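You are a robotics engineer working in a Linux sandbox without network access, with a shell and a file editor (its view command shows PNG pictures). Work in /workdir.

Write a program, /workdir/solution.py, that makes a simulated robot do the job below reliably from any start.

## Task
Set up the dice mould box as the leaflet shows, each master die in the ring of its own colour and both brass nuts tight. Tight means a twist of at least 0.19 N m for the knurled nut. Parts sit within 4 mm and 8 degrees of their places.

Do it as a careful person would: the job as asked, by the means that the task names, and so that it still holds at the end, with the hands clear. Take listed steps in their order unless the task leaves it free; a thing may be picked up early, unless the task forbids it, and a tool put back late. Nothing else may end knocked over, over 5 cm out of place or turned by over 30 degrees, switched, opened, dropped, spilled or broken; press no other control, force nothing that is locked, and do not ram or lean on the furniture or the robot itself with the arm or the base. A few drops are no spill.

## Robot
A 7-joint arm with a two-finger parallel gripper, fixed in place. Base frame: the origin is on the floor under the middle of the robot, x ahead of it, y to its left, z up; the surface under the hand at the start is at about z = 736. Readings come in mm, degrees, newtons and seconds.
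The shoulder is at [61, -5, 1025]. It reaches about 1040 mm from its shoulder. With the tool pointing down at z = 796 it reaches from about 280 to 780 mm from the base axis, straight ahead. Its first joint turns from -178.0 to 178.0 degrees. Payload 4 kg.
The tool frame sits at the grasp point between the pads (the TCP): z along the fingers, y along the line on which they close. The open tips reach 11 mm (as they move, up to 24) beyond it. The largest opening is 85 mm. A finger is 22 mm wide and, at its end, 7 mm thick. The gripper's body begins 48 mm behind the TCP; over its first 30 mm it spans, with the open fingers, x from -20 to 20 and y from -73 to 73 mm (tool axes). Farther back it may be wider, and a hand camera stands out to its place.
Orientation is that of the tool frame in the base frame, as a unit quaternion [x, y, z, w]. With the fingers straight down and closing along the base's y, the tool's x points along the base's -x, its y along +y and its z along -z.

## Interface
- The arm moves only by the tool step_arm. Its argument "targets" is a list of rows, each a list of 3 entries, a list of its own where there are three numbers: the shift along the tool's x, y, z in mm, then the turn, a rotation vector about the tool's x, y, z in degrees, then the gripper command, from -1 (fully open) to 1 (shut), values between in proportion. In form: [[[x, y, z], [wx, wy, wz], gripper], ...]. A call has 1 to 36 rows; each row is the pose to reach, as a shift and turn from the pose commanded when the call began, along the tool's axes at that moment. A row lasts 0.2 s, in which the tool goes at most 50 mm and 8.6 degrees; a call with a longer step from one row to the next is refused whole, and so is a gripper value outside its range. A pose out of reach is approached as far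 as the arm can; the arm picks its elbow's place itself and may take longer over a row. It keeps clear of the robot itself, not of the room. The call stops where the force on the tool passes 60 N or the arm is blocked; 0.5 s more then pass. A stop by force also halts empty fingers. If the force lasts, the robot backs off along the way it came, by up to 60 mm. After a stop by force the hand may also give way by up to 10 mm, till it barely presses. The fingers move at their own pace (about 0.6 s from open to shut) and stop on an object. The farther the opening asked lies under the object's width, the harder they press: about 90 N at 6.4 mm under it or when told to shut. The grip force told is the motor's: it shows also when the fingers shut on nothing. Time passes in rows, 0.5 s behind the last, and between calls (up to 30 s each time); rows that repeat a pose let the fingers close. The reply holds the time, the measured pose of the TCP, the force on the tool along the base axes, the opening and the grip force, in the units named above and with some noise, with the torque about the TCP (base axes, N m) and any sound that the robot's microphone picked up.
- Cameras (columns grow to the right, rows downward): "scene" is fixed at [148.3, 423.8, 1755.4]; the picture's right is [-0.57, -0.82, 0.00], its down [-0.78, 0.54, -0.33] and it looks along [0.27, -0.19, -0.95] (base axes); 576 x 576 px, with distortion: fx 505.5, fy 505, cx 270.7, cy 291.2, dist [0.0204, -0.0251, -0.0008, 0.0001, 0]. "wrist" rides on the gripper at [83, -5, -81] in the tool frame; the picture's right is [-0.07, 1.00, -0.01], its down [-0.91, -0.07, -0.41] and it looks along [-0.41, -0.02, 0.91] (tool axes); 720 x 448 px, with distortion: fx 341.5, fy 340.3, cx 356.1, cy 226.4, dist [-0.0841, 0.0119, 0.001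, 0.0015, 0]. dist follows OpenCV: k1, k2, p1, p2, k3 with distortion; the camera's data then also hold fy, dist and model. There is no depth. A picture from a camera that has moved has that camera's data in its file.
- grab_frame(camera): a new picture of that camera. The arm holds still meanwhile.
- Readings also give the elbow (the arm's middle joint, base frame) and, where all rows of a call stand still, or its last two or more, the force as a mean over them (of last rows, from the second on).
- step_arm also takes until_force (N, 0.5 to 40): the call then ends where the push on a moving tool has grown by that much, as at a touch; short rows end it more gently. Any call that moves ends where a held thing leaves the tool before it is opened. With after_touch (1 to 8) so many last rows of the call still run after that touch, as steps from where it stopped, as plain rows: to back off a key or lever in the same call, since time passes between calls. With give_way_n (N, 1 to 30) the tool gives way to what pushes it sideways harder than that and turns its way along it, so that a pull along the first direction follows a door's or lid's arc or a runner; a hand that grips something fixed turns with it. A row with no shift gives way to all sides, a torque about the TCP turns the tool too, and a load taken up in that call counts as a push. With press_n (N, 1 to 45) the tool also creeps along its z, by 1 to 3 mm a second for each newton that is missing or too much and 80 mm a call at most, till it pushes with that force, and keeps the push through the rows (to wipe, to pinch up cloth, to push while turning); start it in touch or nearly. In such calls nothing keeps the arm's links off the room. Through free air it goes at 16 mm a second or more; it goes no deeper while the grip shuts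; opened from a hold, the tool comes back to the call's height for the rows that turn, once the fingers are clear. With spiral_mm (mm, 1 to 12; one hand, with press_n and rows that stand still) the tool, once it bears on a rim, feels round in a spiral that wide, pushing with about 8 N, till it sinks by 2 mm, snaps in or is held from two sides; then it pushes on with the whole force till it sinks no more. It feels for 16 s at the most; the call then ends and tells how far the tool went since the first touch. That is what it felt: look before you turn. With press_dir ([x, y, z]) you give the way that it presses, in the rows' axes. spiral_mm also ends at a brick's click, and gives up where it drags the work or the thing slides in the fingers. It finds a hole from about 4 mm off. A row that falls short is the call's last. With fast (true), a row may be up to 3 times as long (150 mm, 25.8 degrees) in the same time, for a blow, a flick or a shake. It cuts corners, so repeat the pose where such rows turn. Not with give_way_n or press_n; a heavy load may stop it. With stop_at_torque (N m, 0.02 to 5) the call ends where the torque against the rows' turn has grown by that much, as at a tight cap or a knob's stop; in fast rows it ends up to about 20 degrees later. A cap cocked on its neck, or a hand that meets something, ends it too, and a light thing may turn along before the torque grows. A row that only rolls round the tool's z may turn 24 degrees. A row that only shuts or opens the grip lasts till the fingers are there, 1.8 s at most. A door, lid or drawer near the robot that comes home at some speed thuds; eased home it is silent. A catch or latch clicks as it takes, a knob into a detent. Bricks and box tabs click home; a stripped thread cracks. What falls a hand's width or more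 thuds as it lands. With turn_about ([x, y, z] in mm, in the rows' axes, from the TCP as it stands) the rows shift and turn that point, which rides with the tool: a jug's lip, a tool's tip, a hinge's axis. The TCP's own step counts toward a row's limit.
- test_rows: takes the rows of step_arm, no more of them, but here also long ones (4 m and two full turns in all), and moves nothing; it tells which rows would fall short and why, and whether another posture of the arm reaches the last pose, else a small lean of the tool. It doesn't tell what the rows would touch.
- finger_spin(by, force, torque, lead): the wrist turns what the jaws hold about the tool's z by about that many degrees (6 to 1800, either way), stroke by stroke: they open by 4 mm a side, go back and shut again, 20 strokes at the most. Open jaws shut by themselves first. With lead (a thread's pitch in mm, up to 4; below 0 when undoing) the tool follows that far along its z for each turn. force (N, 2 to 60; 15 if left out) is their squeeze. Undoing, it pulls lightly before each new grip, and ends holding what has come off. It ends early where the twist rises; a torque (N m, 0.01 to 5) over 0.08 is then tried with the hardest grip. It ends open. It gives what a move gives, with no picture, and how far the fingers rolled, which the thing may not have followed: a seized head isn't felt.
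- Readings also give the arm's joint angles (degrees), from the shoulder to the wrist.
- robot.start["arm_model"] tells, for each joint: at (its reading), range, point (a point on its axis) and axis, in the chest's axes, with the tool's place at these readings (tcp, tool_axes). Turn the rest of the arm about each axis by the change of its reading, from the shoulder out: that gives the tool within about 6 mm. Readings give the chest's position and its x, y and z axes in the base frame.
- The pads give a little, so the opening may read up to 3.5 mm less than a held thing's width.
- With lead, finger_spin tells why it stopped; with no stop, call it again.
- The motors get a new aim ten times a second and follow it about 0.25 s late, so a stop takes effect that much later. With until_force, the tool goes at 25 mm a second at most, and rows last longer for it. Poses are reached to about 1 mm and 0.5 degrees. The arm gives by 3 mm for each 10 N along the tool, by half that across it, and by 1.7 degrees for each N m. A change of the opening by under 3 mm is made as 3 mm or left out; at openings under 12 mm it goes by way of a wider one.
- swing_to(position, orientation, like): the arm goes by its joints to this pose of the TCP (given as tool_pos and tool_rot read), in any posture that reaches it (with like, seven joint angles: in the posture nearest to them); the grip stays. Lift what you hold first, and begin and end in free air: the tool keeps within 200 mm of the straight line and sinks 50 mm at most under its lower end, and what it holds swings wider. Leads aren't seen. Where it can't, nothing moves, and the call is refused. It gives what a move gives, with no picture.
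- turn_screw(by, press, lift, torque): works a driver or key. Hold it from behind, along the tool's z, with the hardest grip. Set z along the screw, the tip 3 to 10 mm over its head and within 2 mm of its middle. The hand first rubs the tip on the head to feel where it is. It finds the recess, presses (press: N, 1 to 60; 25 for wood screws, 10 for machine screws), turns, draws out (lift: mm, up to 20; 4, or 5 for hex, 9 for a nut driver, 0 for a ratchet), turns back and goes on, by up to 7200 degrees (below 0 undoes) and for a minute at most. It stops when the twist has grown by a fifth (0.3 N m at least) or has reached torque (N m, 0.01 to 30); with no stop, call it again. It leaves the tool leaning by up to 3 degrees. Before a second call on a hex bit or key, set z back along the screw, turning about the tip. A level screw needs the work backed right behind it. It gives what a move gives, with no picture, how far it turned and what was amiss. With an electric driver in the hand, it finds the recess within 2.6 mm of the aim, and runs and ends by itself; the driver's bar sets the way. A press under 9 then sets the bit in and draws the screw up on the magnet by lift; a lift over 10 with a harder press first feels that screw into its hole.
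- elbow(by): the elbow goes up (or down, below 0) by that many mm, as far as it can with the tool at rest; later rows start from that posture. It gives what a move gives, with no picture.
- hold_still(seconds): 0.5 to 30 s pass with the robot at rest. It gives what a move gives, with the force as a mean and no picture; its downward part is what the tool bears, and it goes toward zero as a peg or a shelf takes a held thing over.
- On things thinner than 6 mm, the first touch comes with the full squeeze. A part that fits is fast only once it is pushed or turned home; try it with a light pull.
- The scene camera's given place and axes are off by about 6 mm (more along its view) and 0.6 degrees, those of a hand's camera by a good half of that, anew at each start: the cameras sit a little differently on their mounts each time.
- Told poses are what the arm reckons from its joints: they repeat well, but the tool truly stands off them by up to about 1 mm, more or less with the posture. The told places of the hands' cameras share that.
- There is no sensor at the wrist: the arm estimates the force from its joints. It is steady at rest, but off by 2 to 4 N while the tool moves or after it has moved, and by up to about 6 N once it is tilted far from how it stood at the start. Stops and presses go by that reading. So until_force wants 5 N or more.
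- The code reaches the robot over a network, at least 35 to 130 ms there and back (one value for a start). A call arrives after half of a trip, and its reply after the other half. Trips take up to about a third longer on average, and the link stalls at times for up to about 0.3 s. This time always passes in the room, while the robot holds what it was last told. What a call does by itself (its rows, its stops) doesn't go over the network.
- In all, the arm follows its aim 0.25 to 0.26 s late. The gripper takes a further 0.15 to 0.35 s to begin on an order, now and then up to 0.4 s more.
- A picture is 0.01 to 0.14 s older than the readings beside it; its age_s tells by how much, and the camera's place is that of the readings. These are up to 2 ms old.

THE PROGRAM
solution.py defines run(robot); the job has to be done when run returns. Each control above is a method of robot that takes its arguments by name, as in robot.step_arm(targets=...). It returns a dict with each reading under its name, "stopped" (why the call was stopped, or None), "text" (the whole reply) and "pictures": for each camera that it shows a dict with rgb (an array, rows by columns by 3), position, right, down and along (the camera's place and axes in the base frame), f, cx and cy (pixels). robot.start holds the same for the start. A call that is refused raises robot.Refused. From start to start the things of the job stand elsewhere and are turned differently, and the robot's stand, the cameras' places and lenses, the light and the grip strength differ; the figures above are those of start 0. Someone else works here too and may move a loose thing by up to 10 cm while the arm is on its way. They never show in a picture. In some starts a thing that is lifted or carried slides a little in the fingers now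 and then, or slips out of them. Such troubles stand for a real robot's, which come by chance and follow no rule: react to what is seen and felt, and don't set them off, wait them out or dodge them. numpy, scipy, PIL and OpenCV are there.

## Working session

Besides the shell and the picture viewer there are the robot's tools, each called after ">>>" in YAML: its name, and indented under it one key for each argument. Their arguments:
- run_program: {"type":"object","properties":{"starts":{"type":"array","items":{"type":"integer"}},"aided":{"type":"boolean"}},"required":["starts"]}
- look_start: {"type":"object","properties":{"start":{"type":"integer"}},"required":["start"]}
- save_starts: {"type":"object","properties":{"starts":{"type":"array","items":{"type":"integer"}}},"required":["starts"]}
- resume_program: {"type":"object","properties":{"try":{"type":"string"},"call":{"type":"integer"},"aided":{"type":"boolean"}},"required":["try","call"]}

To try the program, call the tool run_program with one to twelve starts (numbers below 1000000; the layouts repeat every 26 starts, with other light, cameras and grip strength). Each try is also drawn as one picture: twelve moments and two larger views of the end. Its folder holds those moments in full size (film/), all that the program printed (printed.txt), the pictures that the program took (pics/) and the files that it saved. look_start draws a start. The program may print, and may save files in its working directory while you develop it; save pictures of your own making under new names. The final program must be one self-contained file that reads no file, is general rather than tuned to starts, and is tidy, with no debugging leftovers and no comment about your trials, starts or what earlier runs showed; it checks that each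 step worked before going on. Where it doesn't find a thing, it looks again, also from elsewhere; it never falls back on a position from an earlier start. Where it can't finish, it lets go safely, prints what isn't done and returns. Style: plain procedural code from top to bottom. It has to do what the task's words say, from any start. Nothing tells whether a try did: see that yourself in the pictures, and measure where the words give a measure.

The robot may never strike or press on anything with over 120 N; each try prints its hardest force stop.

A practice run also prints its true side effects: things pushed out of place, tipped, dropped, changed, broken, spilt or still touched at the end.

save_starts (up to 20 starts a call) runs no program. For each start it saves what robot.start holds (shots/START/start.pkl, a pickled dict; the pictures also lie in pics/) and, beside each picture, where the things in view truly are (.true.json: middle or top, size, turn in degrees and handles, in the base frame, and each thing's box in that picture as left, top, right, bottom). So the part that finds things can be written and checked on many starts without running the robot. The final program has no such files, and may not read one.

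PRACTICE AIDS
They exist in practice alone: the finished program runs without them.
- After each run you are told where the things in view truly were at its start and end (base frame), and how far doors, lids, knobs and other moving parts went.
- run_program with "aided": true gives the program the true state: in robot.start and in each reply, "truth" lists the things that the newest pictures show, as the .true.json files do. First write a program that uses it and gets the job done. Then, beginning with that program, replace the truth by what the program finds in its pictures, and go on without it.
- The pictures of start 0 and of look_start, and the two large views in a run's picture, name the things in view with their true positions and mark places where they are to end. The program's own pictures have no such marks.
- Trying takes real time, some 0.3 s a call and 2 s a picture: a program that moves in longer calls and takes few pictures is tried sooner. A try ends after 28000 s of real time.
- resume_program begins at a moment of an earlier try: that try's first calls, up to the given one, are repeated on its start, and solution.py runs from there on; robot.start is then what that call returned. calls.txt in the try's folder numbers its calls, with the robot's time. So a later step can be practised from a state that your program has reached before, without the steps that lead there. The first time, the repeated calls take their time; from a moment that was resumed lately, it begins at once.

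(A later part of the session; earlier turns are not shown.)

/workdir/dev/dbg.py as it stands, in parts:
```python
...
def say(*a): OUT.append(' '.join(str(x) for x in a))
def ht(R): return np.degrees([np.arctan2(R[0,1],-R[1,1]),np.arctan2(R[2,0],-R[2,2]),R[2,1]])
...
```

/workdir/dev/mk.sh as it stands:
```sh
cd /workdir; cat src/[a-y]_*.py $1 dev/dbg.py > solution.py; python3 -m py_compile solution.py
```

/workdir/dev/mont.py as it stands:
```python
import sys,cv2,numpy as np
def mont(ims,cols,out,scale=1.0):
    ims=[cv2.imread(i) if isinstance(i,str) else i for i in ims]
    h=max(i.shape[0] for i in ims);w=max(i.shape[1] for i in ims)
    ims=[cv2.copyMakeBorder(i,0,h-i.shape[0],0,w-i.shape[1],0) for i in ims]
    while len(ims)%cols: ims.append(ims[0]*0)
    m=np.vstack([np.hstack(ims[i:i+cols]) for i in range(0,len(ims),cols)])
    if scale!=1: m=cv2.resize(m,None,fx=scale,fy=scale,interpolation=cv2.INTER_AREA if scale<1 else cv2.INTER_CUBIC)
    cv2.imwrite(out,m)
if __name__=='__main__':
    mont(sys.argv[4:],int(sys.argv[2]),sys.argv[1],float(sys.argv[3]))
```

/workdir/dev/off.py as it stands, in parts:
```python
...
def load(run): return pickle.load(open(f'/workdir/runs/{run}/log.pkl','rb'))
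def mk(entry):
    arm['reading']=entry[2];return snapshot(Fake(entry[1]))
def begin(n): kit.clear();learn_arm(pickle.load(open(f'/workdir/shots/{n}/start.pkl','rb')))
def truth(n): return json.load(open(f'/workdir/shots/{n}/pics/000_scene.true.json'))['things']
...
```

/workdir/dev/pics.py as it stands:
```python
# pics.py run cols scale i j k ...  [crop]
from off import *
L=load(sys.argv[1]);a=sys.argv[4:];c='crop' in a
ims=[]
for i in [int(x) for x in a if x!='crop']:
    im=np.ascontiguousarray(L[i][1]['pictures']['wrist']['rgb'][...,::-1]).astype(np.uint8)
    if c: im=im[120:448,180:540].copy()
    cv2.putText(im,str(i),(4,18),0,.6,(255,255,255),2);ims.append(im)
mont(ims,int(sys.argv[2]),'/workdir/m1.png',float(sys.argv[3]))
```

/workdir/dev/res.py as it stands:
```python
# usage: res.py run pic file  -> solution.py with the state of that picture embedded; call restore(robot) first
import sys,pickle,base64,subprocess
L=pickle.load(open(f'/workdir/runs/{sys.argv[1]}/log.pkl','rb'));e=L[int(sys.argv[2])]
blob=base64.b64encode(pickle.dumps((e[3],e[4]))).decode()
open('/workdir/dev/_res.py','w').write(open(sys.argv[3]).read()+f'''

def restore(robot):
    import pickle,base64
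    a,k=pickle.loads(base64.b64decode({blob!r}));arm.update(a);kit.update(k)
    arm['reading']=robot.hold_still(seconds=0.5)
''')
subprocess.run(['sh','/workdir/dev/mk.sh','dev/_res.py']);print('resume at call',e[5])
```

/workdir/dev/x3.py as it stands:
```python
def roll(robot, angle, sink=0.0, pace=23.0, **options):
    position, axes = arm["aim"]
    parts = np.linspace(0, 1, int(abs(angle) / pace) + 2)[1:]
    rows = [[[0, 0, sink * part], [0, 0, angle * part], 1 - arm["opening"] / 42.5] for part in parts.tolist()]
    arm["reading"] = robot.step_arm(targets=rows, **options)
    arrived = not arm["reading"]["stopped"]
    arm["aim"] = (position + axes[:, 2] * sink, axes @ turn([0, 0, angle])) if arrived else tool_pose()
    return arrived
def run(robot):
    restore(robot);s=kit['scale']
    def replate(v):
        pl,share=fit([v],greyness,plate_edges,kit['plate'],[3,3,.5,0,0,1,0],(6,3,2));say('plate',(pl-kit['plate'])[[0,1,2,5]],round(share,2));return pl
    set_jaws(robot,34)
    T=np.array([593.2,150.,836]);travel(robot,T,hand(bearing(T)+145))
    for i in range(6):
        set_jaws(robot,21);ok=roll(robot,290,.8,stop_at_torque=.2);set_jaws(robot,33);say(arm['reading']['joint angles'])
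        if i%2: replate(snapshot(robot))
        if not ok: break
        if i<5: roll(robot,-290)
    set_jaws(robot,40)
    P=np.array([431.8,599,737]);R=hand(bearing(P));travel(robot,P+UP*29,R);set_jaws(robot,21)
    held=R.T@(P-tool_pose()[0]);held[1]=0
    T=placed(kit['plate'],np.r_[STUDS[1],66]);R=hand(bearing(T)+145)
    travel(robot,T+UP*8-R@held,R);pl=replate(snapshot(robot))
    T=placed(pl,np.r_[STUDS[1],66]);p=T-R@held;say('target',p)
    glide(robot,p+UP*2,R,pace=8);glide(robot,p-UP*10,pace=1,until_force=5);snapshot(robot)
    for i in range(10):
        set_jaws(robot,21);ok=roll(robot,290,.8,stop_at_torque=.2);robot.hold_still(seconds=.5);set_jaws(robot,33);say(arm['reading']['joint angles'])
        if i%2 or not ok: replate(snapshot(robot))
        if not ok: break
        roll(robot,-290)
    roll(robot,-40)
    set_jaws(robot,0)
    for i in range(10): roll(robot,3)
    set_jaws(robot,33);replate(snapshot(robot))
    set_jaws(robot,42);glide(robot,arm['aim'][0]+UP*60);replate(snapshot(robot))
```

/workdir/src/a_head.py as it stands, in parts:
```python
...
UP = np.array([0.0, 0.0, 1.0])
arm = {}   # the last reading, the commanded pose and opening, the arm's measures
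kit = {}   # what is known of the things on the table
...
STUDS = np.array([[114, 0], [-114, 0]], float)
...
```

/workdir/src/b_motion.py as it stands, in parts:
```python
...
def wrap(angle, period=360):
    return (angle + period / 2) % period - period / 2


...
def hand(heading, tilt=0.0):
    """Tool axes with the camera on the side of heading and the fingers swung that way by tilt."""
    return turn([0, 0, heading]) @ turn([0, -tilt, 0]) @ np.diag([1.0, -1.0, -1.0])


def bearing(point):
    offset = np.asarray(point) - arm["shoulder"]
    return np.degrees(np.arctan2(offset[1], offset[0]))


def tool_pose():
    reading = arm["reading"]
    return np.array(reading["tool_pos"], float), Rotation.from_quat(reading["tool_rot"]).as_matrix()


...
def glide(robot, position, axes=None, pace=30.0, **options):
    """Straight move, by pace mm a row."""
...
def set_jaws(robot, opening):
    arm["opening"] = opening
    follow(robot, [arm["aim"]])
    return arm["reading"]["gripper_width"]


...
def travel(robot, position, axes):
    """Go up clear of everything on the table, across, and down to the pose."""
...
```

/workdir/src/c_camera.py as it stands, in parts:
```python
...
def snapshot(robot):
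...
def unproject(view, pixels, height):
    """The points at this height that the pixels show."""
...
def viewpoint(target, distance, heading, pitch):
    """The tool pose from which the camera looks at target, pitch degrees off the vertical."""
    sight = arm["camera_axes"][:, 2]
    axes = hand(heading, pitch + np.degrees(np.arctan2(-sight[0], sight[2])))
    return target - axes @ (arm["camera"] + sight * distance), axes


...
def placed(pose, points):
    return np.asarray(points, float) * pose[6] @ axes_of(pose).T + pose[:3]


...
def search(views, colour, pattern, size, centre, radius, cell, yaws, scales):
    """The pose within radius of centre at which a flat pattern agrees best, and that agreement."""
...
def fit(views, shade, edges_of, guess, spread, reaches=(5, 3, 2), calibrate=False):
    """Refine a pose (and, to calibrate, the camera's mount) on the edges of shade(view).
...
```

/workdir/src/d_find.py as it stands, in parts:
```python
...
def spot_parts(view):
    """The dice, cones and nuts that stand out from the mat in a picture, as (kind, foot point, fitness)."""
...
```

```bash
cd /workdir && cat runs/011_start0/trace.txt | sed 's/step_ //' | cut -c1-230
```

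```text
1 hold_ restore {'seconds': 0.5} t 219.4 p 593.1 149.8 900.1 h 15.9 -0.1 0.1 F 0.9 -0.8 0.2 T 0.04 0.05 0.03 w 41.6 0.2
2 set_jaws  t 220.5 p 593.1 149.8 900.1 h 15.9 -0.1 0.1 F 0.9 -0.8 0.3 T 0.03 0.06 0.02 w 34.1 0.0
3 swing travel  t 228.4 p 593.3 150.3 887.3 h 160.5 0.0 0.1 F 0.9 -1.2 0.9 T 0.01 0.02 0.05 w 34.1 0.0
4 travel/glide  t 229.4 p 593.5 149.9 835.8 h 160.5 0.0 0.1 F 0.7 -1.9 1.3 T 0.16 0.08 0.09 w 34.1 0.1
5 set_jaws  t 230.6 p 593.2 149.7 835.4 h 160.5 0.0 0.0 F 0.1 -2.6 1.0 T 0.23 0.04 0.14 w 23.5 17.6
6 roll {'stop_at_torque': 0.2} t 235.6 p 593.1 150.5 835.1 h -129.4 -0.1 -0.0 F -2.3 -0.4 -0.2 T -0.08 0.11 -0.03 w 23.5 17.3
7 set_jaws  t 236.7 p 593.2 150.6 835.2 h -129.4 -0.1 -0.0 F 0.1 -0.5 0.0 T 0.05 0.01 -0.04 w 32.8 0.2
[50.6, 67.2, 80.2, 81.9, -66.0, 84.2, -101.3]
8 roll  t 241.3 p 593.6 149.4 836.1 h 160.7 -0.2 0.2 F 0.7 -1.6 0.3 T 0.05 0.07 0.14 w 32.8 0.0
9 set_jaws  t 242.5 p 592.8 150.3 835.0 h 160.7 -0.2 0.2 F 0.7 -1.9 0.1 T 0.15 0.09 0.1 w 25.3 43.3
10 roll {'stop_at_torque': 0.2} t 247.1 p 592.7 150.5 834.4 h -129.4 -0.3 0.0 F -1.7 -2.9 -0.1 T 0.15 0.16 0.03 w 25.3 42.8
11 set_jaws  t 248.5 p 592.9 150.5 834.7 h -129.4 -0.3 0.0 F 0.9 -1.8 0.0 T 0.16 0.09 -0.08 w 33.2 0.1
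[47.1, 58.7, 64.9, 82.0, -54.1, 73.4, -107.1]
12 PIC 0 
plate [-0.63  0.02  0.24  0.1 ] 0.54
13 roll  t 253.3 p 593.4 149.6 833.5 h 160.8 -0.1 0.1 F 0.7 -0.9 0.2 T 0.08 0.07 0.15 w 33.2 0.0
14 set_jaws  t 254.5 p 593.2 150.0 834.7 h 160.8 -0.1 0.1 F 1.3 -1.1 0.1 T 0.28 0.13 -0.01 w 23.5 16.7
15 roll {'stop_at_torque': 0.2} t 260.8 p 593.2 150.5 834.1 h -129.2 -0.2 0.2 F -0.4 -1.3 1.1 T 0.01 0.02 0.12 w 23.5 16.6
16 set_jaws  t 261.9 p 593.3 150.5 834.3 h -129.2 -0.2 0.2 F 0.5 -1.2 1.1 T 0.02 0.0 0.13 w 32.8 0.0
[48.0, 60.4, 68.2, 81.8, -56.7, 75.6, -105.4]
17 roll  t 266.5 p 593.4 149.2 833.3 h 160.9 -0.1 0.1 F 0.4 -1.5 0.1 T 0.2 -0.14 -0.05 w 32.8 0.1
18 set_jaws  t 267.7 p 593.1 149.5 833.8 h 160.9 -0.1 0.1 F 1.1 -1.6 -0.2 T 0.19 0.02 0.06 w 25.3 42.7
19 roll {'stop_at_torque': 0.2} t 272.2 p 593.0 150.7 833.1 h -129.6 -0.0 0.0 F -2.2 -2.2 -0.8 T 0.23 -0.02 0.09 w 25.3 42.7
20 set_jaws  t 273.4 p 593.1 150.1 833.1 h -129.1 -0.0 0.0 F 1.9 -1.8 0.2 T 0.13 0.34 0.01 w 32.8 0.0
[47.9, 60.4, 68.0, 81.8, -56.4, 75.3, -105.5]
21 PIC 1 
plate [-0.56  0.34  0.2   0.14] 0.54
22 roll  t 278.2 p 593.1 149.2 832.7 h 160.7 0.0 0.1 F 0.4 -0.4 -0.2 T -0.05 0.05 -0.07 w 32.8 0.0
23 set_jaws  t 279.6 p 593.0 150.0 832.7 h 160.7 0.0 0.1 F 0.2 -0.2 -0.2 T -0.08 0.05 -0.07 w 23.5 16.4
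24 roll {'stop_at_torque': 0.2} t 282.6 p 592.6 149.8 832.3 h 44.2 0.2 -0.2 F 1.9 -1.1 0.8 T 0.12 0.13 0.18 w 23.5 16.2 stopped in row 6: the torque grew by the amount asked; the commanded pose is now the measured one
25 set_jaws  t 283.8 p 592.6 149.8 832.3 h 44.2 0.2 -0.2 F 2.0 -1.2 0.5 T 0.08 0.15 0.19 w 32.8 0.4
[13.5, 44.9, -3.5, 80.5, 2.9, 54.5, 26.5]
26 set_jaws  t 284.8 p 592.6 149.7 832.3 h 44.2 0.2 -0.2 F 2.0 -1.2 0.6 T 0.08 0.15 0.19 w 39.6 0.0
27 travel/glide  t 285.7 p 591.9 150.0 887.5 h 44.2 0.2 -0.2 F 0.9 -0.9 0.1 T 0.12 0.1 -0.15 w 39.6 0.1
28 swing travel  t 289.2 p 431.3 598.9 887.2 h 58.2 0.1 -0.1 F 1.0 -2.2 -0.6 T 0.25 0.11 0.01 w 39.6 0.0
29 travel/glide  t 290.9 p 431.8 599.1 765.9 h 58.2 0.1 -0.1 F 1.4 -2.5 -0.8 T 0.22 0.11 -0.04 w 39.6 0.0
30 set_jaws  t 292.1 p 431.9 599.1 765.6 h 58.2 0.1 -0.1 F 1.5 -2.2 -0.3 T 0.21 0.09 -0.01 w 23.5 26.0
31 travel/glide  t 293.8 p 431.6 599.2 887.0 h 58.2 0.1 -0.1 F 1.1 -0.1 0.1 T -0.12 0.09 0.0 w 23.5 26.2
32 swing travel  t 296.8 p 484.7 516.1 898.8 h 79.7 0.2 -0.0 F 0.9 -2.0 0.5 T 0.08 0.02 -0.03 w 20.0 0.1 heard: thud stopped: the held thing left the tool; the commanded pose is now the measured one
33 travel/glide  t 300.2 p 379.5 119.4 853.5 h 164.9 0.1 -0.0 F 2.3 -0.5 -0.5 T -0.03 0.28 -0.05 w 20.0 0.1
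34 PIC 2 
plate [-1.36  1.24 -0.08  0.  ] 0.35
target [380.27 119.03 844.56]
35 glide  t 301.1 p 378.0 120.6 846.7 h 164.9 0.2 -0.3 F 1.5 -1.7 1.6 T 0.14 0.24 0.09 w 20.0 0.2
36 glide {'until_force': 5} t 304.3 p 378.2 120.7 834.4 h 164.9 0.2 -0.1 F 0.4 -0.2 1.2 T -0.06 -0.12 0.0 w 20.0 0.1
37 PIC 3 
38 set_jaws  t 305.1 p 378.3 120.8 834.7 h 164.9 0.2 -0.1 F 0.4 -0.2 1.2 T -0.06 -0.11 -0.01 w 20.0 0.1
39 roll {'stop_at_torque': 0.2} t 309.6 p 377.6 121.4 834.4 h -125.2 0.1 -0.1 F 0.1 -0.1 -0.4 T -0.22 -0.24 -0.08 w 20.0 0.0
40 hold_  {'seconds': 0.5} t 310.6 p 378.2 120.9 834.1 h -125.0 0.1 0.1 F 0.7 -0.6 -0.2 T -0.11 -0.08 0.05 w 20.0 0.2
41 set_jaws  t 311.8 p 378.2 120.9 834.2 h -125.0 0.1 0.1 F 0.7 -0.6 -0.2 T -0.11 -0.07 0.06 w 33.2 0.0
[71.7, 49.1, 81.4, 125.1, -57.7, 62.1, -83.0]
42 roll  t 316.1 p 378.9 121.0 833.9 h 164.8 0.1 0.1 F 1.3 -1.0 0.1 T 0.03 0.0 -0.07 w 32.8 0.1
43 set_jaws  t 317.3 p 378.8 121.0 833.9 h 164.7 0.1 0.1 F 1.3 -1.0 0.1 T 0.04 0.01 -0.03 w 21.1 0.1
44 roll {'stop_at_torque': 0.2} t 322.1 p 378.5 121.1 833.9 h -125.2 0.2 -0.2 F -0.1 -1.3 0.4 T 0.13 -0.15 -0.08 w 21.1 0.0
45 hold_  {'seconds': 0.5} t 323.2 p 378.2 121.0 833.5 h -124.9 0.3 0.2 F 0.1 -0.8 0.1 T 0.03 -0.09 -0.09 w 20.9 0.1
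46 set_jaws  t 324.3 p 378.2 121.0 833.6 h -124.9 0.3 0.2 F 0.1 -0.8 0.1 T 0.04 -0.09 -0.09 w 32.8 0.0
[70.4, 45.3, 76.7, 125.0, -54.8, 57.6, -86.5]
47 PIC 4 
plate [-0.81  1.49  0.02  0.05] 0.46
48 roll  t 328.8 p 378.2 120.9 833.4 h 165.1 0.1 -0.0 F 0.8 -1.6 0.9 T 0.23 0.07 0.05 w 32.8 0.0
49 set_jaws  t 329.9 p 378.1 121.0 833.4 h 164.9 0.1 -0.0 F 0.9 -1.7 1.0 T 0.23 0.07 0.05 w 20.9 0.1
50 roll {'stop_at_torque': 0.2} t 334.1 p 378.0 121.2 832.2 h -125.1 0.1 -0.1 F 2.2 -0.8 0.6 T -0.03 0.09 -0.04 w 20.9 0.0
51 hold_  {'seconds': 0.5} t 335.2 p 378.0 121.2 832.3 h -125.1 0.1 -0.1 F 2.6 -1.2 0.5 T -0.07 0.21 -0.02 w 20.9 0.0
52 set_jaws  t 336.3 p 378.0 121.3 832.3 h -125.1 0.1 -0.1 F 2.6 -1.2 0.5 T -0.06 0.21 -0.01 w 33.2 0.2
[70.9, 46.3, 77.9, 125.3, -56.1, 58.3, -85.4]
53 roll  t 340.5 p 378.4 120.4 832.3 h 165.2 0.1 0.1 F 1.7 -2.1 -0.1 T 0.27 0.26 -0.03 w 32.8 0.1
54 set_jaws  t 341.9 p 378.3 120.6 832.3 h 165.1 0.1 0.1 F 2.0 -1.7 0.2 T 0.24 0.23 0.06 w 20.9 0.1
55 roll {'stop_at_torque': 0.2} t 346.2 p 378.1 121.0 831.6 h -125.1 0.2 -0.2 F 1.2 -0.7 1.3 T -0.01 0.09 0.11 w 20.9 0.1
56 hold_  {'seconds': 0.5} t 347.2 p 378.3 120.7 831.9 h -125.0 0.1 0.1 F 0.7 0.0 0.7 T -0.01 -0.05 0.07 w 20.9 0.1
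57 set_jaws  t 348.6 p 378.3 120.7 831.9 h -125.0 0.1 0.1 F 0.7 0.0 0.6 T -0.01 -0.04 0.08 w 32.8 0.1
[71.6, 49.5, 81.4, 125.2, -58.2, 62.1, -82.7]
58 PIC 5 
plate [-0.93  1.6   0.19  0.05] 0.45
59 roll  t 352.9 p 379.0 121.0 831.6 h 164.8 0.1 0.2 F 0.2 -1.2 0.1 T 0.18 -0.11 -0.06 w 33.2 0.1
60 set_jaws  t 354.0 p 378.7 121.2 831.2 h 164.8 0.2 0.1 F 1.0 -1.1 1.2 T 0.09 0.08 0.02 w 20.9 0.0
61 roll {'stop_at_torque': 0.2} t 358.2 p 377.7 121.6 831.6 h -125.5 0.1 -0.2 F 1.4 -0.8 0.5 T 0.0 0.1 -0.02 w 21.1 0.2
62 hold_  {'seconds': 0.5} t 359.3 p 377.6 121.1 831.3 h -125.2 0.3 0.0 F 1.6 -0.5 0.7 T -0.1 0.17 -0.01 w 20.9 0.0
63 set_jaws  t 360.4 p 377.6 121.1 831.3 h -125.2 0.3 0.0 F 1.7 -0.5 0.7 T -0.1 0.18 -0.01 w 32.8 0.1
[71.5, 49.3, 80.9, 125.2, -58.0, 61.7, -83.1]
64 roll  t 364.7 p 378.6 120.5 830.5 h 165.2 0.1 0.1 F 1.6 -0.6 0.5 T -0.01 0.12 0.07 w 32.8 0.1
65 set_jaws  t 365.9 p 378.2 120.8 830.7 h 165.1 0.1 0.1 F 1.5 -1.6 1.1 T 0.19 0.1 0.04 w 20.9 0.1
66 roll {'stop_at_torque': 0.2} t 370.3 p 377.9 121.4 830.1 h -125.0 0.1 -0.1 F 1.0 -0.7 0.7 T -0.17 0.03 0.02 w 20.9 0.1
67 hold_  {'seconds': 0.5} t 371.3 p 377.7 121.2 830.0 h -124.8 0.1 -0.1 F 0.9 -0.7 0.8 T -0.15 0.03 0.01 w 20.9 0.1
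68 set_jaws  t 372.5 p 378.0 121.1 830.1 h -125.2 -0.0 0.0 F 1.1 0.1 1.1 T -0.15 0.16 0.03 w 32.8 0.1
[70.9, 47.8, 79.0, 125.4, -57.3, 59.7, -84.1]
69 PIC 6 
plate [-0.69  1.49  0.2   0.05] 0.46
70 roll  t 376.8 p 378.8 121.3 830.6 h 165.1 0.0 0.2 F 0.9 0.5 0.2 T -0.28 0.04 -0.04 w 32.8 0.1
71 set_jaws  t 377.7 p 378.2 120.5 830.4 h 165.1 0.2 -0.4 F 0.9 -0.1 -0.1 T -0.15 0.1 -0.01 w 21.1 0.1
72 roll {'stop_at_torque': 0.2} t 381.9 p 378.1 121.0 829.6 h -125.3 0.2 -0.0 F 2.4 -1.1 -0.4 T -0.06 0.29 -0.02 w 20.9 0.1
73 hold_  {'seconds': 0.5} t 383.0 p 378.1 120.7 829.6 h -125.0 0.1 0.1 F 1.9 -0.4 -0.4 T -0.1 0.27 0.03 w 20.9 0.1
74 set_jaws  t 384.1 p 378.0 120.7 829.7 h -125.0 0.1 0.1 F 1.8 -0.4 -0.4 T -0.1 0.26 0.03 w 33.2 0.0
[70.2, 46.4, 77.1, 125.3, -56.3, 58.1, -85.0]
75 roll  t 388.3 p 379.1 121.0 829.7 h 165.1 0.0 0.2 F 0.5 -0.1 0.6 T -0.09 0.07 0.05 w 32.8 0.0
76 set_jaws  t 389.4 p 378.4 121.0 829.2 h 164.9 0.1 0.2 F 1.2 -0.1 0.0 T -0.07 0.16 0.16 w 20.9 0.0
77 roll {'stop_at_torque': 0.2} t 393.8 p 378.2 121.3 828.5 h -125.1 -0.0 0.0 F 1.6 -1.2 0.2 T 0.09 0.36 -0.02 w 20.9 0.1
78 hold_  {'seconds': 0.5} t 394.8 p 378.0 121.1 828.5 h -125.0 -0.0 0.0 F 1.8 -1.3 0.2 T 0.05 0.36 -0.06 w 20.9 0.0
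79 set_jaws  t 396.0 p 378.0 121.0 828.5 h -125.0 -0.0 0.0 F 1.8 -1.3 0.2 T 0.04 0.35 -0.05 w 33.2 0.1
[69.7, 45.2, 75.3, 125.4, -55.5, 56.4, -86.1]
80 PIC 7 
plate [-0.84  1.71  0.03  0.05] 0.45
81 roll  t 400.3 p 378.9 120.9 828.7 h 165.3 0.1 0.2 F 1.6 -1.5 0.1 T 0.17 0.29 0.09 w 33.2 0.0
82 set_jaws  t 401.4 p 378.6 121.0 828.5 h 164.7 0.1 0.1 F 1.6 -1.5 -0.3 T 0.2 0.18 0.04 w 21.1 0.2
83 roll {'stop_at_torque': 0.2} t 405.8 p 378.4 120.6 828.0 h -125.5 0.3 -0.1 F 0.6 -0.7 -0.7 T 0.13 -0.05 0.01 w 21.1 0.1
84 hold_  {'seconds': 0.5} t 406.8 p 378.5 120.7 827.9 h -125.3 0.3 -0.1 F 1.2 -1.0 -0.5 T 0.05 0.02 0.04 w 20.9 0.1
85 set_jaws  t 408.2 p 378.5 120.7 827.9 h -125.3 0.3 -0.1 F 1.2 -0.9 -0.7 T 0.05 0.03 0.04 w 32.8 0.1
[69.2, 44.3, 73.8, 125.2, -54.5, 55.0, -87.7]
86 roll  t 412.6 p 377.5 121.0 827.9 h 164.9 0.1 -0.1 F 1.0 -0.3 -0.3 T 0.06 -0.01 0.12 w 33.2 0.0
87 set_jaws  t 413.7 p 377.9 121.0 827.8 h 164.9 0.1 -0.1 F 1.0 -0.3 -0.2 T 0.0 0.1 0.08 w 21.1 0.1
88 roll {'stop_at_torque': 0.2} t 417.9 p 377.9 121.3 828.0 h -125.5 0.3 -0.1 F 0.2 -0.2 2.2 T 0.07 0.1 0.06 w 21.1 1.3
89 hold_  {'seconds': 0.5} t 419.0 p 378.5 120.9 827.7 h -125.2 0.3 0.0 F 0.6 0.0 2.3 T 0.04 0.1 -0.02 w 21.1 0.4
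90 set_jaws  t 420.1 p 378.7 120.8 827.1 h -125.1 0.3 0.0 F 1.6 0.3 0.8 T -0.04 0.16 0.16 w 33.2 0.1
[69.3, 45.0, 74.4, 125.3, -55.3, 55.6, -86.7]
91 PIC 8 
plate [-0.92  1.67  0.12  0.06] 0.44
92 roll  t 424.6 p 378.4 120.6 827.1 h 165.1 0.1 0.1 F 0.3 -1.2 0.3 T 0.02 -0.08 -0.09 w 33.2 0.0
93 roll  t 425.8 p 378.0 121.0 827.2 h -155.2 0.2 0.0 F 0.5 -1.6 -0.1 T 0.22 0.12 0.08 w 33.2 0.1
94 set_jaws  t 427.0 p 378.3 120.5 827.8 h -155.0 0.2 -0.1 F 2.5 -3.1 1.4 T 0.05 0.22 0.05 w 5.3 88.2
95 roll  t 427.8 p 378.3 120.6 827.8 h -157.9 0.2 -0.1 F 1.2 -1.7 2.7 T -0.05 -0.11 -0.01 w 5.3 88.3
96 roll  t 428.5 p 378.3 120.7 827.8 h -160.7 0.1 -0.1 F 2.0 -2.0 3.1 T 0.07 0.18 0.13 w 5.3 87.4
97 roll  t 429.3 p 378.3 120.9 827.7 h -163.9 0.1 -0.1 F 2.2 -1.6 2.9 T -0.03 0.13 0.2 w 5.3 87.9
98 roll  t 430.0 p 378.4 121.0 827.7 h -166.7 0.1 -0.1 F 2.0 -2.7 2.8 T 0.02 0.19 0.16 w 5.3 87.9
99 roll  t 430.8 p 378.4 121.2 827.8 h -169.9 0.0 -0.1 F 2.2 -1.5 2.9 T 0.07 0.2 0.05 w 5.3 87.8
100 roll  t 431.6 p 378.4 121.3 827.8 h -172.7 0.0 -0.1 F 2.9 -1.0 3.7 T -0.18 0.34 0.08 w 5.3 87.6
101 roll  t 432.3 p 378.4 121.4 827.8 h -175.8 -0.1 -0.1 F 3.1 -1.0 2.1 T 0.2 0.18 0.08 w 5.3 87.6
102 roll  t 433.1 p 378.2 121.4 827.8 h -178.9 -0.3 0.1 F 2.6 0.3 2.1 T 0.15 0.06 -0.03 w 5.3 87.8
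103 roll  t 433.8 p 378.1 121.6 827.8 h 178.2 -0.2 0.0 F 3.6 0.9 2.7 T -0.07 0.17 0.19 w 5.3 88.1
104 roll  t 434.6 p 378.1 121.9 827.8 h 175.0 -0.1 -0.1 F 3.5 0.4 2.6 T 0.14 0.05 0.06 w 5.3 87.6
105 set_jaws  t 436.2 p 378.0 121.9 827.7 h 175.0 -0.1 -0.1 F 1.3 -0.5 -0.7 T 0.01 -0.02 -0.01 w 32.8 0.2
106 PIC 9 
plate [-1.44  2.98  0.11 -0.48] 0.51
107 set_jaws  t 437.4 p 378.0 121.9 827.7 h 175.0 -0.1 -0.1 F 1.3 -0.5 -0.7 T 0.02 -0.02 -0.02 w 42.0 0.1
108 glide  t 438.6 p 377.9 120.6 886.8 h 175.0 -0.1 -0.1 F 2.1 -1.5 -0.8 T 0.13 0.14 -0.07 w 42.0 0.1
109 PIC 10 
plate [-1.59  2.74  0.34 -0.59] 0.51
```

```bash
cd /workdir && ls runs/011_start0/film; cat > dev/x4.py <<'E'
def run(robot):
    restore(robot);s=kit['scale'];arm['aim']=tool_pose()
    set_jaws(robot,85)
    for P in ([480,520,737],):
        P=np.array(P,float);travel(robot,*viewpoint(P,330,bearing(P),0));v=snapshot(robot)
        for p in spot_parts(v): say(*p)
        travel(robot,*viewpoint(P,200,bearing(P)+60,-20));v=snapshot(robot)
E
python3 dev/res.py 011_start0 1 dev/x4.py; grep -n swing runs/011_start0/calls.txt | tail -2
```

```text
00_218s.png
01_231s.png
02_247s.png
03_278s.png
04_294s.png
05_310s.png
06_329s.png
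07_346s.png
08_365s.png
09_406s.png
10_428s.png
11_439s.png
resume at call 21
169:169 289.2 s swing_to
173:173 296.8 s swing_to
```

>>> resume_program:
  try: "011_start0"
  call: 173

```text
start 0: the program ran to its end; ended at 317 s after 7 calls; force stops 0; side effects: none; picture: runs/012_start0/film.png
truly, at the start (base frame, mm): mould plate middle [489.0, 135.0, 776.0], turned 8.0 degrees; four-sided master die middle [554.0, 571.0, 753.0], turned -100.0 degrees; six-sided master die middle [359.0, 445.0, 757.0], turned 152.0 degrees; eight-sided master die middle [537.0, 638.0, 756.0], turned -30.0 degrees; ten-sided master die middle [340.0, 527.0, 756.0], turned -93.0 degrees; percentile master die middle [663.0, 478.0, 756.0], turned -70.0 degrees; twelve-sided master die middle [316.0, 360.0, 756.0], turned 20.0 degrees; twenty-sided master die middle [620.0, 536.0, 757.0], turned -162.0 degrees; register cone middle [299.0, 445.0, 747.0], turned -60.0 degrees; register cone middle [487.0, 388.0, 747.0], turned 69.0 degrees; register cone middle [489.0, 499.0, 747.0], turned 55.0 degrees; register cone middle [689.0, 445.0, 747.0], turned -21.0 degrees; short mould wall middle [539.0, -76.0, 766.0], turned -83.0 degrees; short mould wall middle [578.0, -72.0, 766.0], turned -83.0 degrees; long mould wall middle [617.0, -67.0, 766.0], turned -83.0 degrees; long mould wall middle [656.0, -63.0, 766.0], turned -83.0 degrees
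truly, at the end (base frame, mm): mould plate middle [487.0, 135.0, 776.0], turned 8.0 degrees; four-sided master die middle [554.0, 571.0, 753.0], turned -100.0 degrees; six-sided master die middle [359.0, 445.0, 757.0], turned 152.0 degrees; eight-sided master die middle [537.0, 638.0, 756.0], turned -30.0 degrees; ten-sided master die middle [340.0, 527.0, 756.0], turned -93.0 degrees; percentile master die middle [663.0, 478.0, 756.0], turned -70.0 degrees; twelve-sided master die middle [316.0, 360.0, 756.0], turned 20.0 degrees; twenty-sided master die middle [620.0, 536.0, 757.0], turned -162.0 degrees; register cone middle [299.0, 445.0, 747.0], turned -60.0 degrees; register cone middle [487.0, 388.0, 747.0], turned 69.0 degrees; register cone middle [489.0, 499.0, 747.0], turned 55.0 degrees; short mould wall middle [571.0, 148.0, 770.0], turned -82.0 degrees; long mould wall middle [481.0, 184.0, 770.0], turned -172.0 degrees; clamp frame middle [488.0, 135.0, 806.0], turned -172.0 degrees; knurled nut middle [593.0, 150.0, 815.0], turned 157.0 degrees
real 10
```

```bash
cd /workdir && cat runs/012_start0/trace.txt | sed 's/step_ //' | cut -c1-130; python3 dev/pics.py 012_start0 2 1 0 1
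```

```text
1 hold_ restore {'seconds': 0.5} t 302.9 p 381.7 117.7 887.2 h 164.9 0.0 0.0 F 2.4 -0.1 -0.9 T -0.08 0.33 -0.07 w 23.5 25.2
2 set_jaws  t 304.4 p 381.8 117.7 887.1 h 164.9 0.0 0.0 F 2.4 -0.1 -0.3 T -0.08 0.33 -0.07 w 85.1 0.0
3 swing travel  t 312.4 p 462.8 479.8 958.7 h 51.0 23.9 0.3 F 1.9 -1.1 0.0 T -0.02 -0.02 -0.05 w 85.1 0.0
4 PIC 0 
purple [619.72 536.44 737.16] 1.8377914139981761
pink [661.69 478.04 737.16] 1.774940920502381
yellow [535.65 636.32 737.16] 1.8540024835300632
orange [359.21 442.81 737.16] 1.8845106508227611
red [552.88 569.99 737.16] 1.9594683218792812
cone [330.33 369.79 737.16] 1.488771776984331
cone [370.86 452.78 737.16] 1.3692421659117313
cone [488.16 388.3  737.16] 1.8126869988445682
cone [489.91 498.31 737.16] 1.9557176712208573
cone [689.23 445.86 737.16] 1.727005933636653
5 swing travel  t 316.4 p 491.7 515.6 887.4 h 111.0 4.3 0.1 F 0.9 -0.4 1.1 T -0.07 -0.08 -0.08 w 85.1 0.1
6 travel/glide  t 317.4 p 491.8 515.3 838.1 h 111.0 4.2 0.0 F 2.9 -0.6 1.2 T 0.08 0.35 0.03 w 85.1 0.0
7 PIC 1 
```

View /workdir/m1.png

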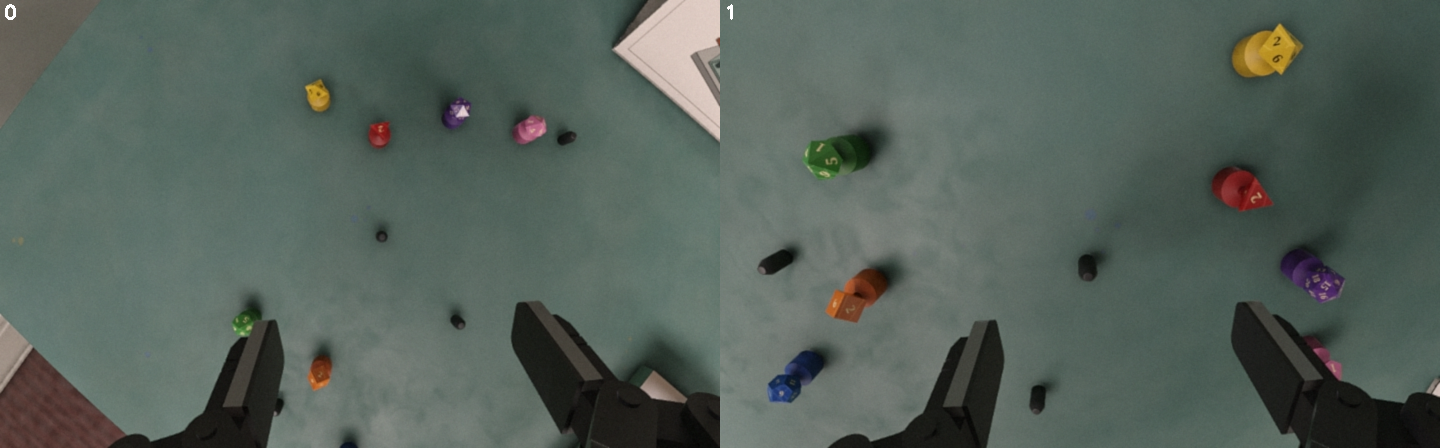

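```bash
cd /workdir && python3 dev/mont.py m1.png 4 0.7 $(for i in 1 2 4 7 9 12 17 22; do echo shots/$i/pics/000_scene.png; done)
```

```text
(no output)
```

View /workdir/m1.png

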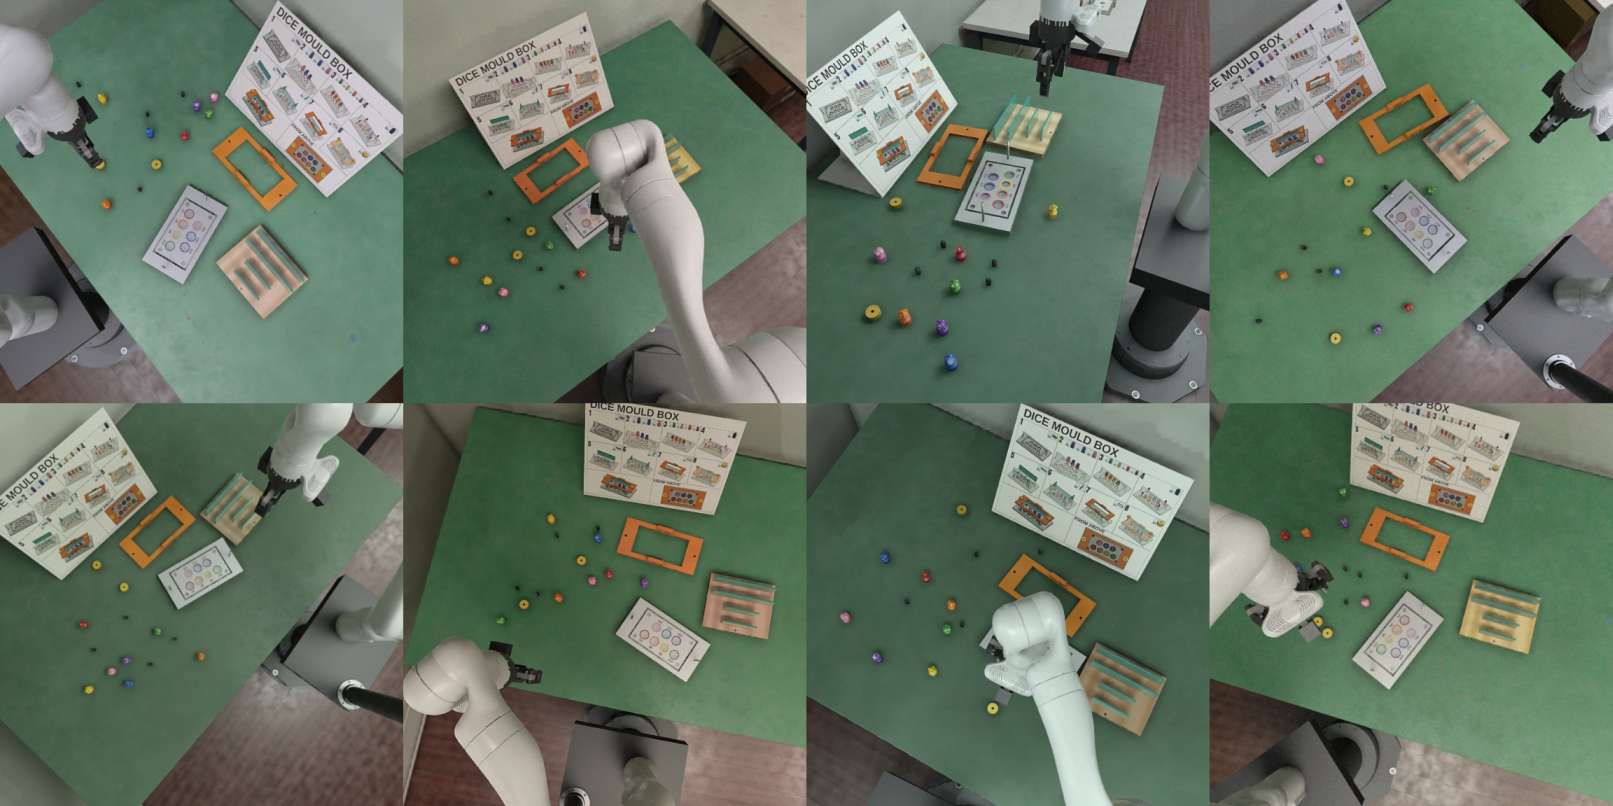

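```bash
cd /workdir && cat > dev/t4.py <<'E'
from off import *
for n,o,pts in ((17,(806,403),[(992,510),(1139,581),(1194,476)]),(2,(403,0),[(499,168),(614,106),(587,12)])):
    begin(n);v=arm['reading']['pictures']['scene'];T=truth(n);z=[t for t in T if 'cone' in t['name']][0];z=z['middle'][2]-10
    px=(np.array(pts,float)-o)/.7
    a,b=unproject(v,px[:2],z)
    best=min((abs((unproject(v,px[2],z+h)[0]-b)@(b-a)),h) for h in range(400));c=unproject(v,px[2],z+best[1])[0]
    print(a,b,c,np.linalg.norm(b-a),np.linalg.norm(c-b),np.degrees(np.arcsin(best[1]/np.linalg.norm(c-b))))
print(T[0]);print(arm['links'],arm['limits'])
for n in range(26):
    begin(n);T=truth(n);p=T[0];w=[t for t in T if 'wall' in t['name']]
    print(n,p['name'],round(np.linalg.norm((p['middle']-arm['shoulder'])[:2])),round(bearing(p['middle'])),round(wrap(p['turn']-bearing(p['middle']))) if 'turn' in p else '',[(t['name'][0],round(np.linalg.norm((t['middle']-arm['shoulder'])[:2]))) for t in w],round(wrap(w[0]['turn']-bearing(w[0]['middle']),180)) if w and 'turn' in p else '')
E
python3 dev/t4.py
```

```text
Traceback (most recent call last):
  File "/workdir/dev/t4.py", line 3, in <module>
    begin(n);v=arm['reading']['pictures']['scene'];T=truth(n);z=[t for t in T if 'cone' in t['name']][0];z=z['middle'][2]-10
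                                                                                                           ~^^^^^^^^^^
KeyError: 'middle'
```

```bash
cd /workdir && python3 -c "
import json;print(json.load(open('shots/17/pics/000_scene.true.json'))['things'][0])"
```

```text
{'name': 'mould plate', 'centre': [572.0, 17.0, 779.0], 'size': [238.0, 126.0, 78.0], 'yaw': -99.0, 'tilt': 0, 'foot_top_z': [740.0, 818.0], 'box': [247, 319, 400, 384]}
```

```bash
cd /workdir && sed -i "s/'middle'/'centre'/g; s/'turn'/'yaw'/g" dev/t4.py && python3 dev/t4.py | sed 's/mould plate//'
```

```text
[898.71 276.22 740.  ] [ 872.28 -166.74  740.  ] [1143.53 -182.95  867.  ] 443.742176438589 299.9465198634588 25.04998796698195
[ 618.62 -651.88  732.  ] [ 258.51 -925.56  732.  ] [  356.01 -1053.38   996.  ] 452.3050608742964 309.09762040586253 58.66034951253829
{'name': '', 'centre': [299.0, -521.0, 771.0], 'size': [241.0, 128.0, 79.0], 'yaw': -137.0, 'tilt': 0, 'foot_top_z': [732.0, 811.0], 'box': [212, 259, 297, 357]}
[420.74 314.4  309.5 ] [[-175.  175.]
 [-126.  126.]
 [-175.  175.]
 [   2.  145.]
 [-175.  175.]
 [-117.  117.]
 [-175.  175.]]
0  450 17 -9 [('s', 485), ('s', 523), ('l', 561), ('l', 599)] -74
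1  441 -7 -149 [('s', 553), ('s', 587), ('l', 622), ('l', 658)] -58
2  573 -65 -72 [('s', 641), ('s', 673), ('l', 705), ('l', 738)] -52
3  520 16 -98 [('s', 512), ('s', 552), ('l', 592), ('l', 633)] -68
4  509 16 -97 [('s', 479), ('s', 519), ('l', 560), ('l', 601)] -69
5  542 21 -92 [('s', 531), ('s', 569), ('l', 606), ('l', 644)] -71
6  545 19 -104 [('s', 454), ('s', 494), ('l', 532), ('l', 571)] -85
7  450 21 159 [('s', 457), ('s', 495), ('l', 535), ('l', 575)] -82
8  579 14 73 [('s', 510), ('s', 548), ('l', 587), ('l', 626)] -74
9  494 16 -129 [('s', 456), ('s', 495), ('l', 534), ('l', 573)] -83
10  484 22 -7 [('s', 483), ('s', 522), ('l', 562), ('l', 601)] -76
11  496 9 -86 [('s', 469), ('s', 507), ('l', 547), ('l', 585)] -70
12  397 0 -114 [('s', 524), ('s', 562), ('l', 602), ('l', 641)] -67
13  503 15 -82 [('s', 528), ('s', 564), ('l', 600), ('l', 637)] -64
14  560 16 -99 [('s', 515), ('s', 553), ('l', 592), ('l', 631)] -71
15  492 11 -105 [('s', 503), ('s', 540), ('l', 577), ('l', 614)] -65
16  358 16 100 [('s', 495), ('s', 532), ('l', 569), ('l', 608)] -65
17  512 2 -101 [('s', 502), ('s', 539), ('l', 576), ('l', 613)] -69
18  422 23 177 [('s', 483), ('s', 520), ('l', 558), ('l', 596)] -69
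19  531 23 -100 [('s', 481), ('s', 519), ('l', 557), ('l', 596)] -76
20  520 25 -123 [('s', 431), ('s', 473), ('l', 515), ('l', 555)] -84
21  404 0 -172 [('s', 488), ('s', 525), ('l', 565), ('l', 604)] -64
22  467 -72 179 [('s', 662), ('s', 693), ('l', 724), ('l', 757)] -51
23  491 -63 67 [('s', 477), ('s', 518), ('l', 559), ('l', 601)] -79
24  536 13 -99 [('s', 534), ('s', 571), ('l', 608), ('l', 646)] -70
25  494 -7 -73 [('s', 556), ('s', 591), ('l', 627), ('l', 665)] -57
```

```bash
cd /workdir && python3 - <<'E'
s=open('dev/x3.py').read()
head=s[:s.index("    set_jaws(robot,34)")]
open('dev/x5.py','w').write(head+'''
    arm['aim']=tool_pose();arm['opening']=19;held=np.array([0,0,28.7])
    T=placed(kit['plate'],np.r_[STUDS[1],66]);R=hand(bearing(T)+145)
    travel(robot,T+UP*8-R@held,R);pl=replate(snapshot(robot))
    T=placed(pl,np.r_[STUDS[1],66]);p=T-R@held;say('target',p)
    glide(robot,p+UP*2,R,pace=8);glide(robot,p-UP*10,pace=1,until_force=5);snapshot(robot)
    def creep(n):
        set_jaws(robot,0)
        for i in range(n):
            roll(robot,10);say('#',i,arm['reading']['torque'][2],arm['reading']['force'],arm['reading']['gripper_width'])
        a=arm['reading']['torque'][2];set_jaws(robot,33);say('# twist',a-arm['reading']['torque'][2]);replate(snapshot(robot))
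    for i in range(10):
        set_jaws(robot,20);ok=roll(robot,290,.8,stop_at_torque=.3);a=arm['reading']['torque'][2];set_jaws(robot,33);say('#',i,ok,a,a-arm['reading']['torque'][2],ht(tool_pose()[1]))
        if i>4 or not ok:
            q=replate(snapshot(robot))
            if abs(q[5]-pl[5])>2:break
        if not ok: break
        roll(robot,-290)
    creep(6)
    set_jaws(robot,42);glide(robot,arm['aim'][0]+UP*60);replate(snapshot(robot))
''')
E
python3 dev/res.py 011_start0 1 dev/x5.py
```

```text
resume at call 21
```

>>> resume_program:
  try: "011_start0"
  call: 173

```text
start 0: the program ran to its end; ended at 405 s after 53 calls; force stops 0; side effects: none; picture: runs/013_start0/film.png
truly, at the start (base frame, mm): mould plate middle [489.0, 135.0, 776.0], turned 8.0 degrees; four-sided master die middle [554.0, 571.0, 753.0], turned -100.0 degrees; six-sided master die middle [359.0, 445.0, 757.0], turned 152.0 degrees; eight-sided master die middle [537.0, 638.0, 756.0], turned -30.0 degrees; ten-sided master die middle [340.0, 527.0, 756.0], turned -93.0 degrees; percentile master die middle [663.0, 478.0, 756.0], turned -70.0 degrees; twelve-sided master die middle [316.0, 360.0, 756.0], turned 20.0 degrees; twenty-sided master die middle [620.0, 536.0, 757.0], turned -162.0 degrees; register cone middle [299.0, 445.0, 747.0], turned -60.0 degrees; register cone middle [487.0, 388.0, 747.0], turned 69.0 degrees; register cone middle [489.0, 499.0, 747.0], turned 55.0 degrees; register cone middle [689.0, 445.0, 747.0], turned -21.0 degrees; short mould wall middle [539.0, -76.0, 766.0], turned -83.0 degrees; short mould wall middle [578.0, -72.0, 766.0], turned -83.0 degrees; long mould wall middle [617.0, -67.0, 766.0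], turned -83.0 degrees; long mould wall middle [656.0, -63.0, 766.0], turned -83.0 degrees
truly, at the end (base frame, mm): mould plate middle [489.0, 107.0, 776.0], turned -8.0 degrees; four-sided master die middle [554.0, 571.0, 753.0], turned -100.0 degrees; six-sided master die middle [359.0, 445.0, 757.0], turned 152.0 degrees; eight-sided master die middle [537.0, 638.0, 756.0], turned -30.0 degrees; ten-sided master die middle [340.0, 527.0, 756.0], turned -93.0 degrees; percentile master die middle [663.0, 478.0, 756.0], turned -70.0 degrees; twelve-sided master die middle [316.0, 360.0, 756.0], turned 20.0 degrees; twenty-sided master die middle [620.0, 536.0, 757.0], turned -162.0 degrees; register cone middle [299.0, 445.0, 747.0], turned -60.0 degrees; register cone middle [487.0, 388.0, 747.0], turned 69.0 degrees; register cone middle [489.0, 499.0, 747.0], turned 55.0 degrees; register cone middle [689.0, 445.0, 747.0], turned -21.0 degrees; short mould wall middle [573.0, 95.0, 770.0], turned -98.0 degrees; long mould wall middle [496.0, 156.0, 770.0], turned 172.0 degrees; long mould wall middle [482.0, 58.0, 770.0], turned 172.0 degrees; clamp frame middle [489.0, 106.0, 807.0], turned 172.0 degrees
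real 133
```

```bash
cd /workdir && grep -E '^(#|plate|target)|stopped|heard|PIC' runs/013_start0/trace.txt | sed 's/step_ //' | cut -c1-210
```

```text
4 PIC 0 
plate [-1.12  1.57  0.03 -0.04] 0.33
target [380.63 119.41 844.77]
6 glide {'until_force': 5} t 307.9 p 380.6 118.7 838.8 h 164.9 0.0 0.0 F 0.8 -0.3 0.6 T 0.0 -0.03 0.09 w 23.5 51.1 stopped in row 10: the force on the tool changed by as much as was asked; the commanded pose no
7 PIC 1 
# 0 True 0.01 0.0 [-125.08   -0.1    -0.05]
# 1 True 0.06 -0.04000000000000001 [-124.82   -0.15   -0.21]
# 2 True 0.1 0.12000000000000001 [-125.08   -0.26   -0.  ]
# 3 True -0.01 0.07 [-124.87    0.05   -0.1 ]
# 4 True 0.02 -0.030000000000000002 [-124.87   -0.05   -0.15]
# 5 True 0.06 -0.010000000000000009 [-124.82   -0.05   -0.15]
31 PIC 2 
plate [-1.87  1.54  0.09 -0.06] 0.45
# 6 True 0.12 0.13 [-125.08    0.05   -0.1 ]
36 PIC 3 
plate [-2.24  1.51  0.15 -0.17] 0.47
39 roll {'stop_at_torque': 0.3} t 393.5 p 382.3 120.7 833.2 h -121.8 -0.5 -0.3 F 1.0 -1.5 -0.9 T 0.06 0.21 -0.04 w 23.5 39.6 stopped in row 13: the torque grew by the amount asked; the commanded pose is now the
# 7 False -0.04 -0.06 [-121.69   -0.5    -0.28]
41 PIC 4 
plate [-0.47 -0.09  0.    0.25] 0.09
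# 0 0.12 [1.9, 0.9, 0.5] 23.5
# 1 0.43 [3.6, 2.6, 0.0] 23.5
# 2 0.46 [2.5, 3.4, -0.1] 23.5
# 3 0.57 [1.1, 2.8, 0.1] 23.5
# 4 0.96 [1.4, 3.0, 0.0] 24.0
# 5 0.95 [1.4, 1.3, 0.8] 24.0
# twist 0.9299999999999999
50 PIC 5 
plate [ 0.47 -1.16 -0.07 -1.56] 0.1
53 PIC 6 
plate [-1.97  1.04 -0.07  0.06] 0.1
```

```bash
cd /workdir && cat > dev/t3.py <<'E'
from off import *
L=load('013_start0')
for e in L:
    arm.update(e[3]);kit.update(e[4]);v=mk(e);s=kit['scale']
    g=kit['plate'].copy();g[2]+=54*s
    f,sc=search([v],frame_colour,frame_pattern,170,g[:3],50,1.5,g[5]+np.arange(-30,10,1.5),[s])
    f,sh=fit([v],warmth,frame_edges,f,[2,2,3,3,3,1,0],(12,8,5,3,2))
    print(f-g,sc,sh)
E
python3 dev/t3.py; grep -E '^(3[4-9]|4[0-9]) ' runs/013_start0/trace.txt | sed 's/step_ //' | cut -c1-125; python3 dev/pics.py 013_start0 2 0.8 3 4 5 6
```

```text
[ 0.39  1.81 -1.66  0.23  0.5   0.45  0.  ] 0.258184015750885 0.848
[ 0.22  1.55 -2.23  0.42  0.92  0.68  0.  ] 0.19668298959732056 0.8090909090909091
[-0.11  1.83 -1.29  0.85 -0.27  0.16  0.  ] 0.3460412621498108 0.8305084745762712
[-0.6   1.97 -1.75  0.83  0.17  0.05  0.  ] 0.35187628865242004 0.8202247191011236
[  3.66 -10.12  -0.22   0.76  -1.15  -7.25   0.  ] 0.3618881106376648 0.827027027027027
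[  1.68 -27.17  -1.34  -0.26   0.35 -16.39   0.  ] 0.16662314534187317 0.7777777777777778
[  1.71 -26.8    0.85  -0.09  -0.86 -16.25   0.  ] 0.41530242562294006 0.885
34 roll {'stop_at_torque': 0.3} t 380.9 p 380.1 119.9 833.5 h -125.2 -0.0 -0.2 F -1.5 -0.4 0.7 T 0.19 0.05 0.12 w 23.5 40.0
35 set_jaws  t 382.3 p 381.1 119.3 833.7 h -125.1 0.1 -0.1 F 2.2 -0.4 -0.1 T -0.12 0.31 -0.01 w 32.8 0.0
36 PIC 3 
37 roll  t 386.7 p 381.1 119.3 833.5 h 165.2 -0.0 -0.1 F 1.2 0.4 -0.2 T -0.16 0.09 0.12 w 32.8 0.1
38 set_jaws  t 388.6 p 380.8 119.5 833.5 h 165.2 -0.0 -0.1 F 1.5 0.4 0.2 T -0.19 0.1 0.12 w 25.3 53.1
39 roll {'stop_at_torque': 0.3} t 393.5 p 382.3 120.7 833.2 h -121.8 -0.5 -0.3 F 1.0 -1.5 -0.9 T 0.06 0.21 -0.04 w 23.5 39.6 
40 set_jaws  t 395.0 p 381.2 121.3 833.3 h -121.7 -0.5 -0.3 F 0.3 -1.6 -0.4 T 0.16 0.1 0.02 w 32.8 0.2
41 PIC 4 
42 set_jaws  t 396.5 p 382.3 120.9 833.4 h -121.7 -0.5 -0.3 F 0.3 -1.7 -0.4 T 0.14 0.01 0.01 w 23.5 90.3
43 roll  t 397.2 p 382.1 121.3 833.4 h -131.0 -0.6 -0.4 F 1.9 0.9 0.5 T 0.17 0.13 0.12 w 23.5 89.7
44 roll  t 398.0 p 382.3 121.6 833.3 h -140.8 -0.6 -0.2 F 3.6 2.6 0.0 T -0.33 -0.19 0.43 w 23.5 89.5
45 roll  t 398.8 p 381.5 121.7 833.5 h -150.6 -0.7 -0.1 F 2.5 3.4 -0.1 T -0.34 0.02 0.46 w 23.5 89.8
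46 roll  t 399.5 p 381.3 121.7 833.5 h -159.9 -0.8 -0.0 F 1.1 2.8 0.1 T 0.05 0.0 0.57 w 23.5 89.8
47 roll  t 400.3 p 381.2 121.8 833.5 h -169.9 -0.5 0.3 F 1.4 3.0 0.0 T 0.0 0.23 0.96 w 24.0 89.9
48 roll  t 401.1 p 381.1 122.1 833.5 h -179.5 -0.5 0.3 F 1.4 1.3 0.8 T 0.61 0.04 0.95 w 24.0 89.9
49 set_jaws  t 402.2 p 381.5 120.6 833.2 h 178.5 -0.5 0.3 F 1.5 -1.9 -0.6 T 0.1 0.1 0.02 w 33.7 0.0
```

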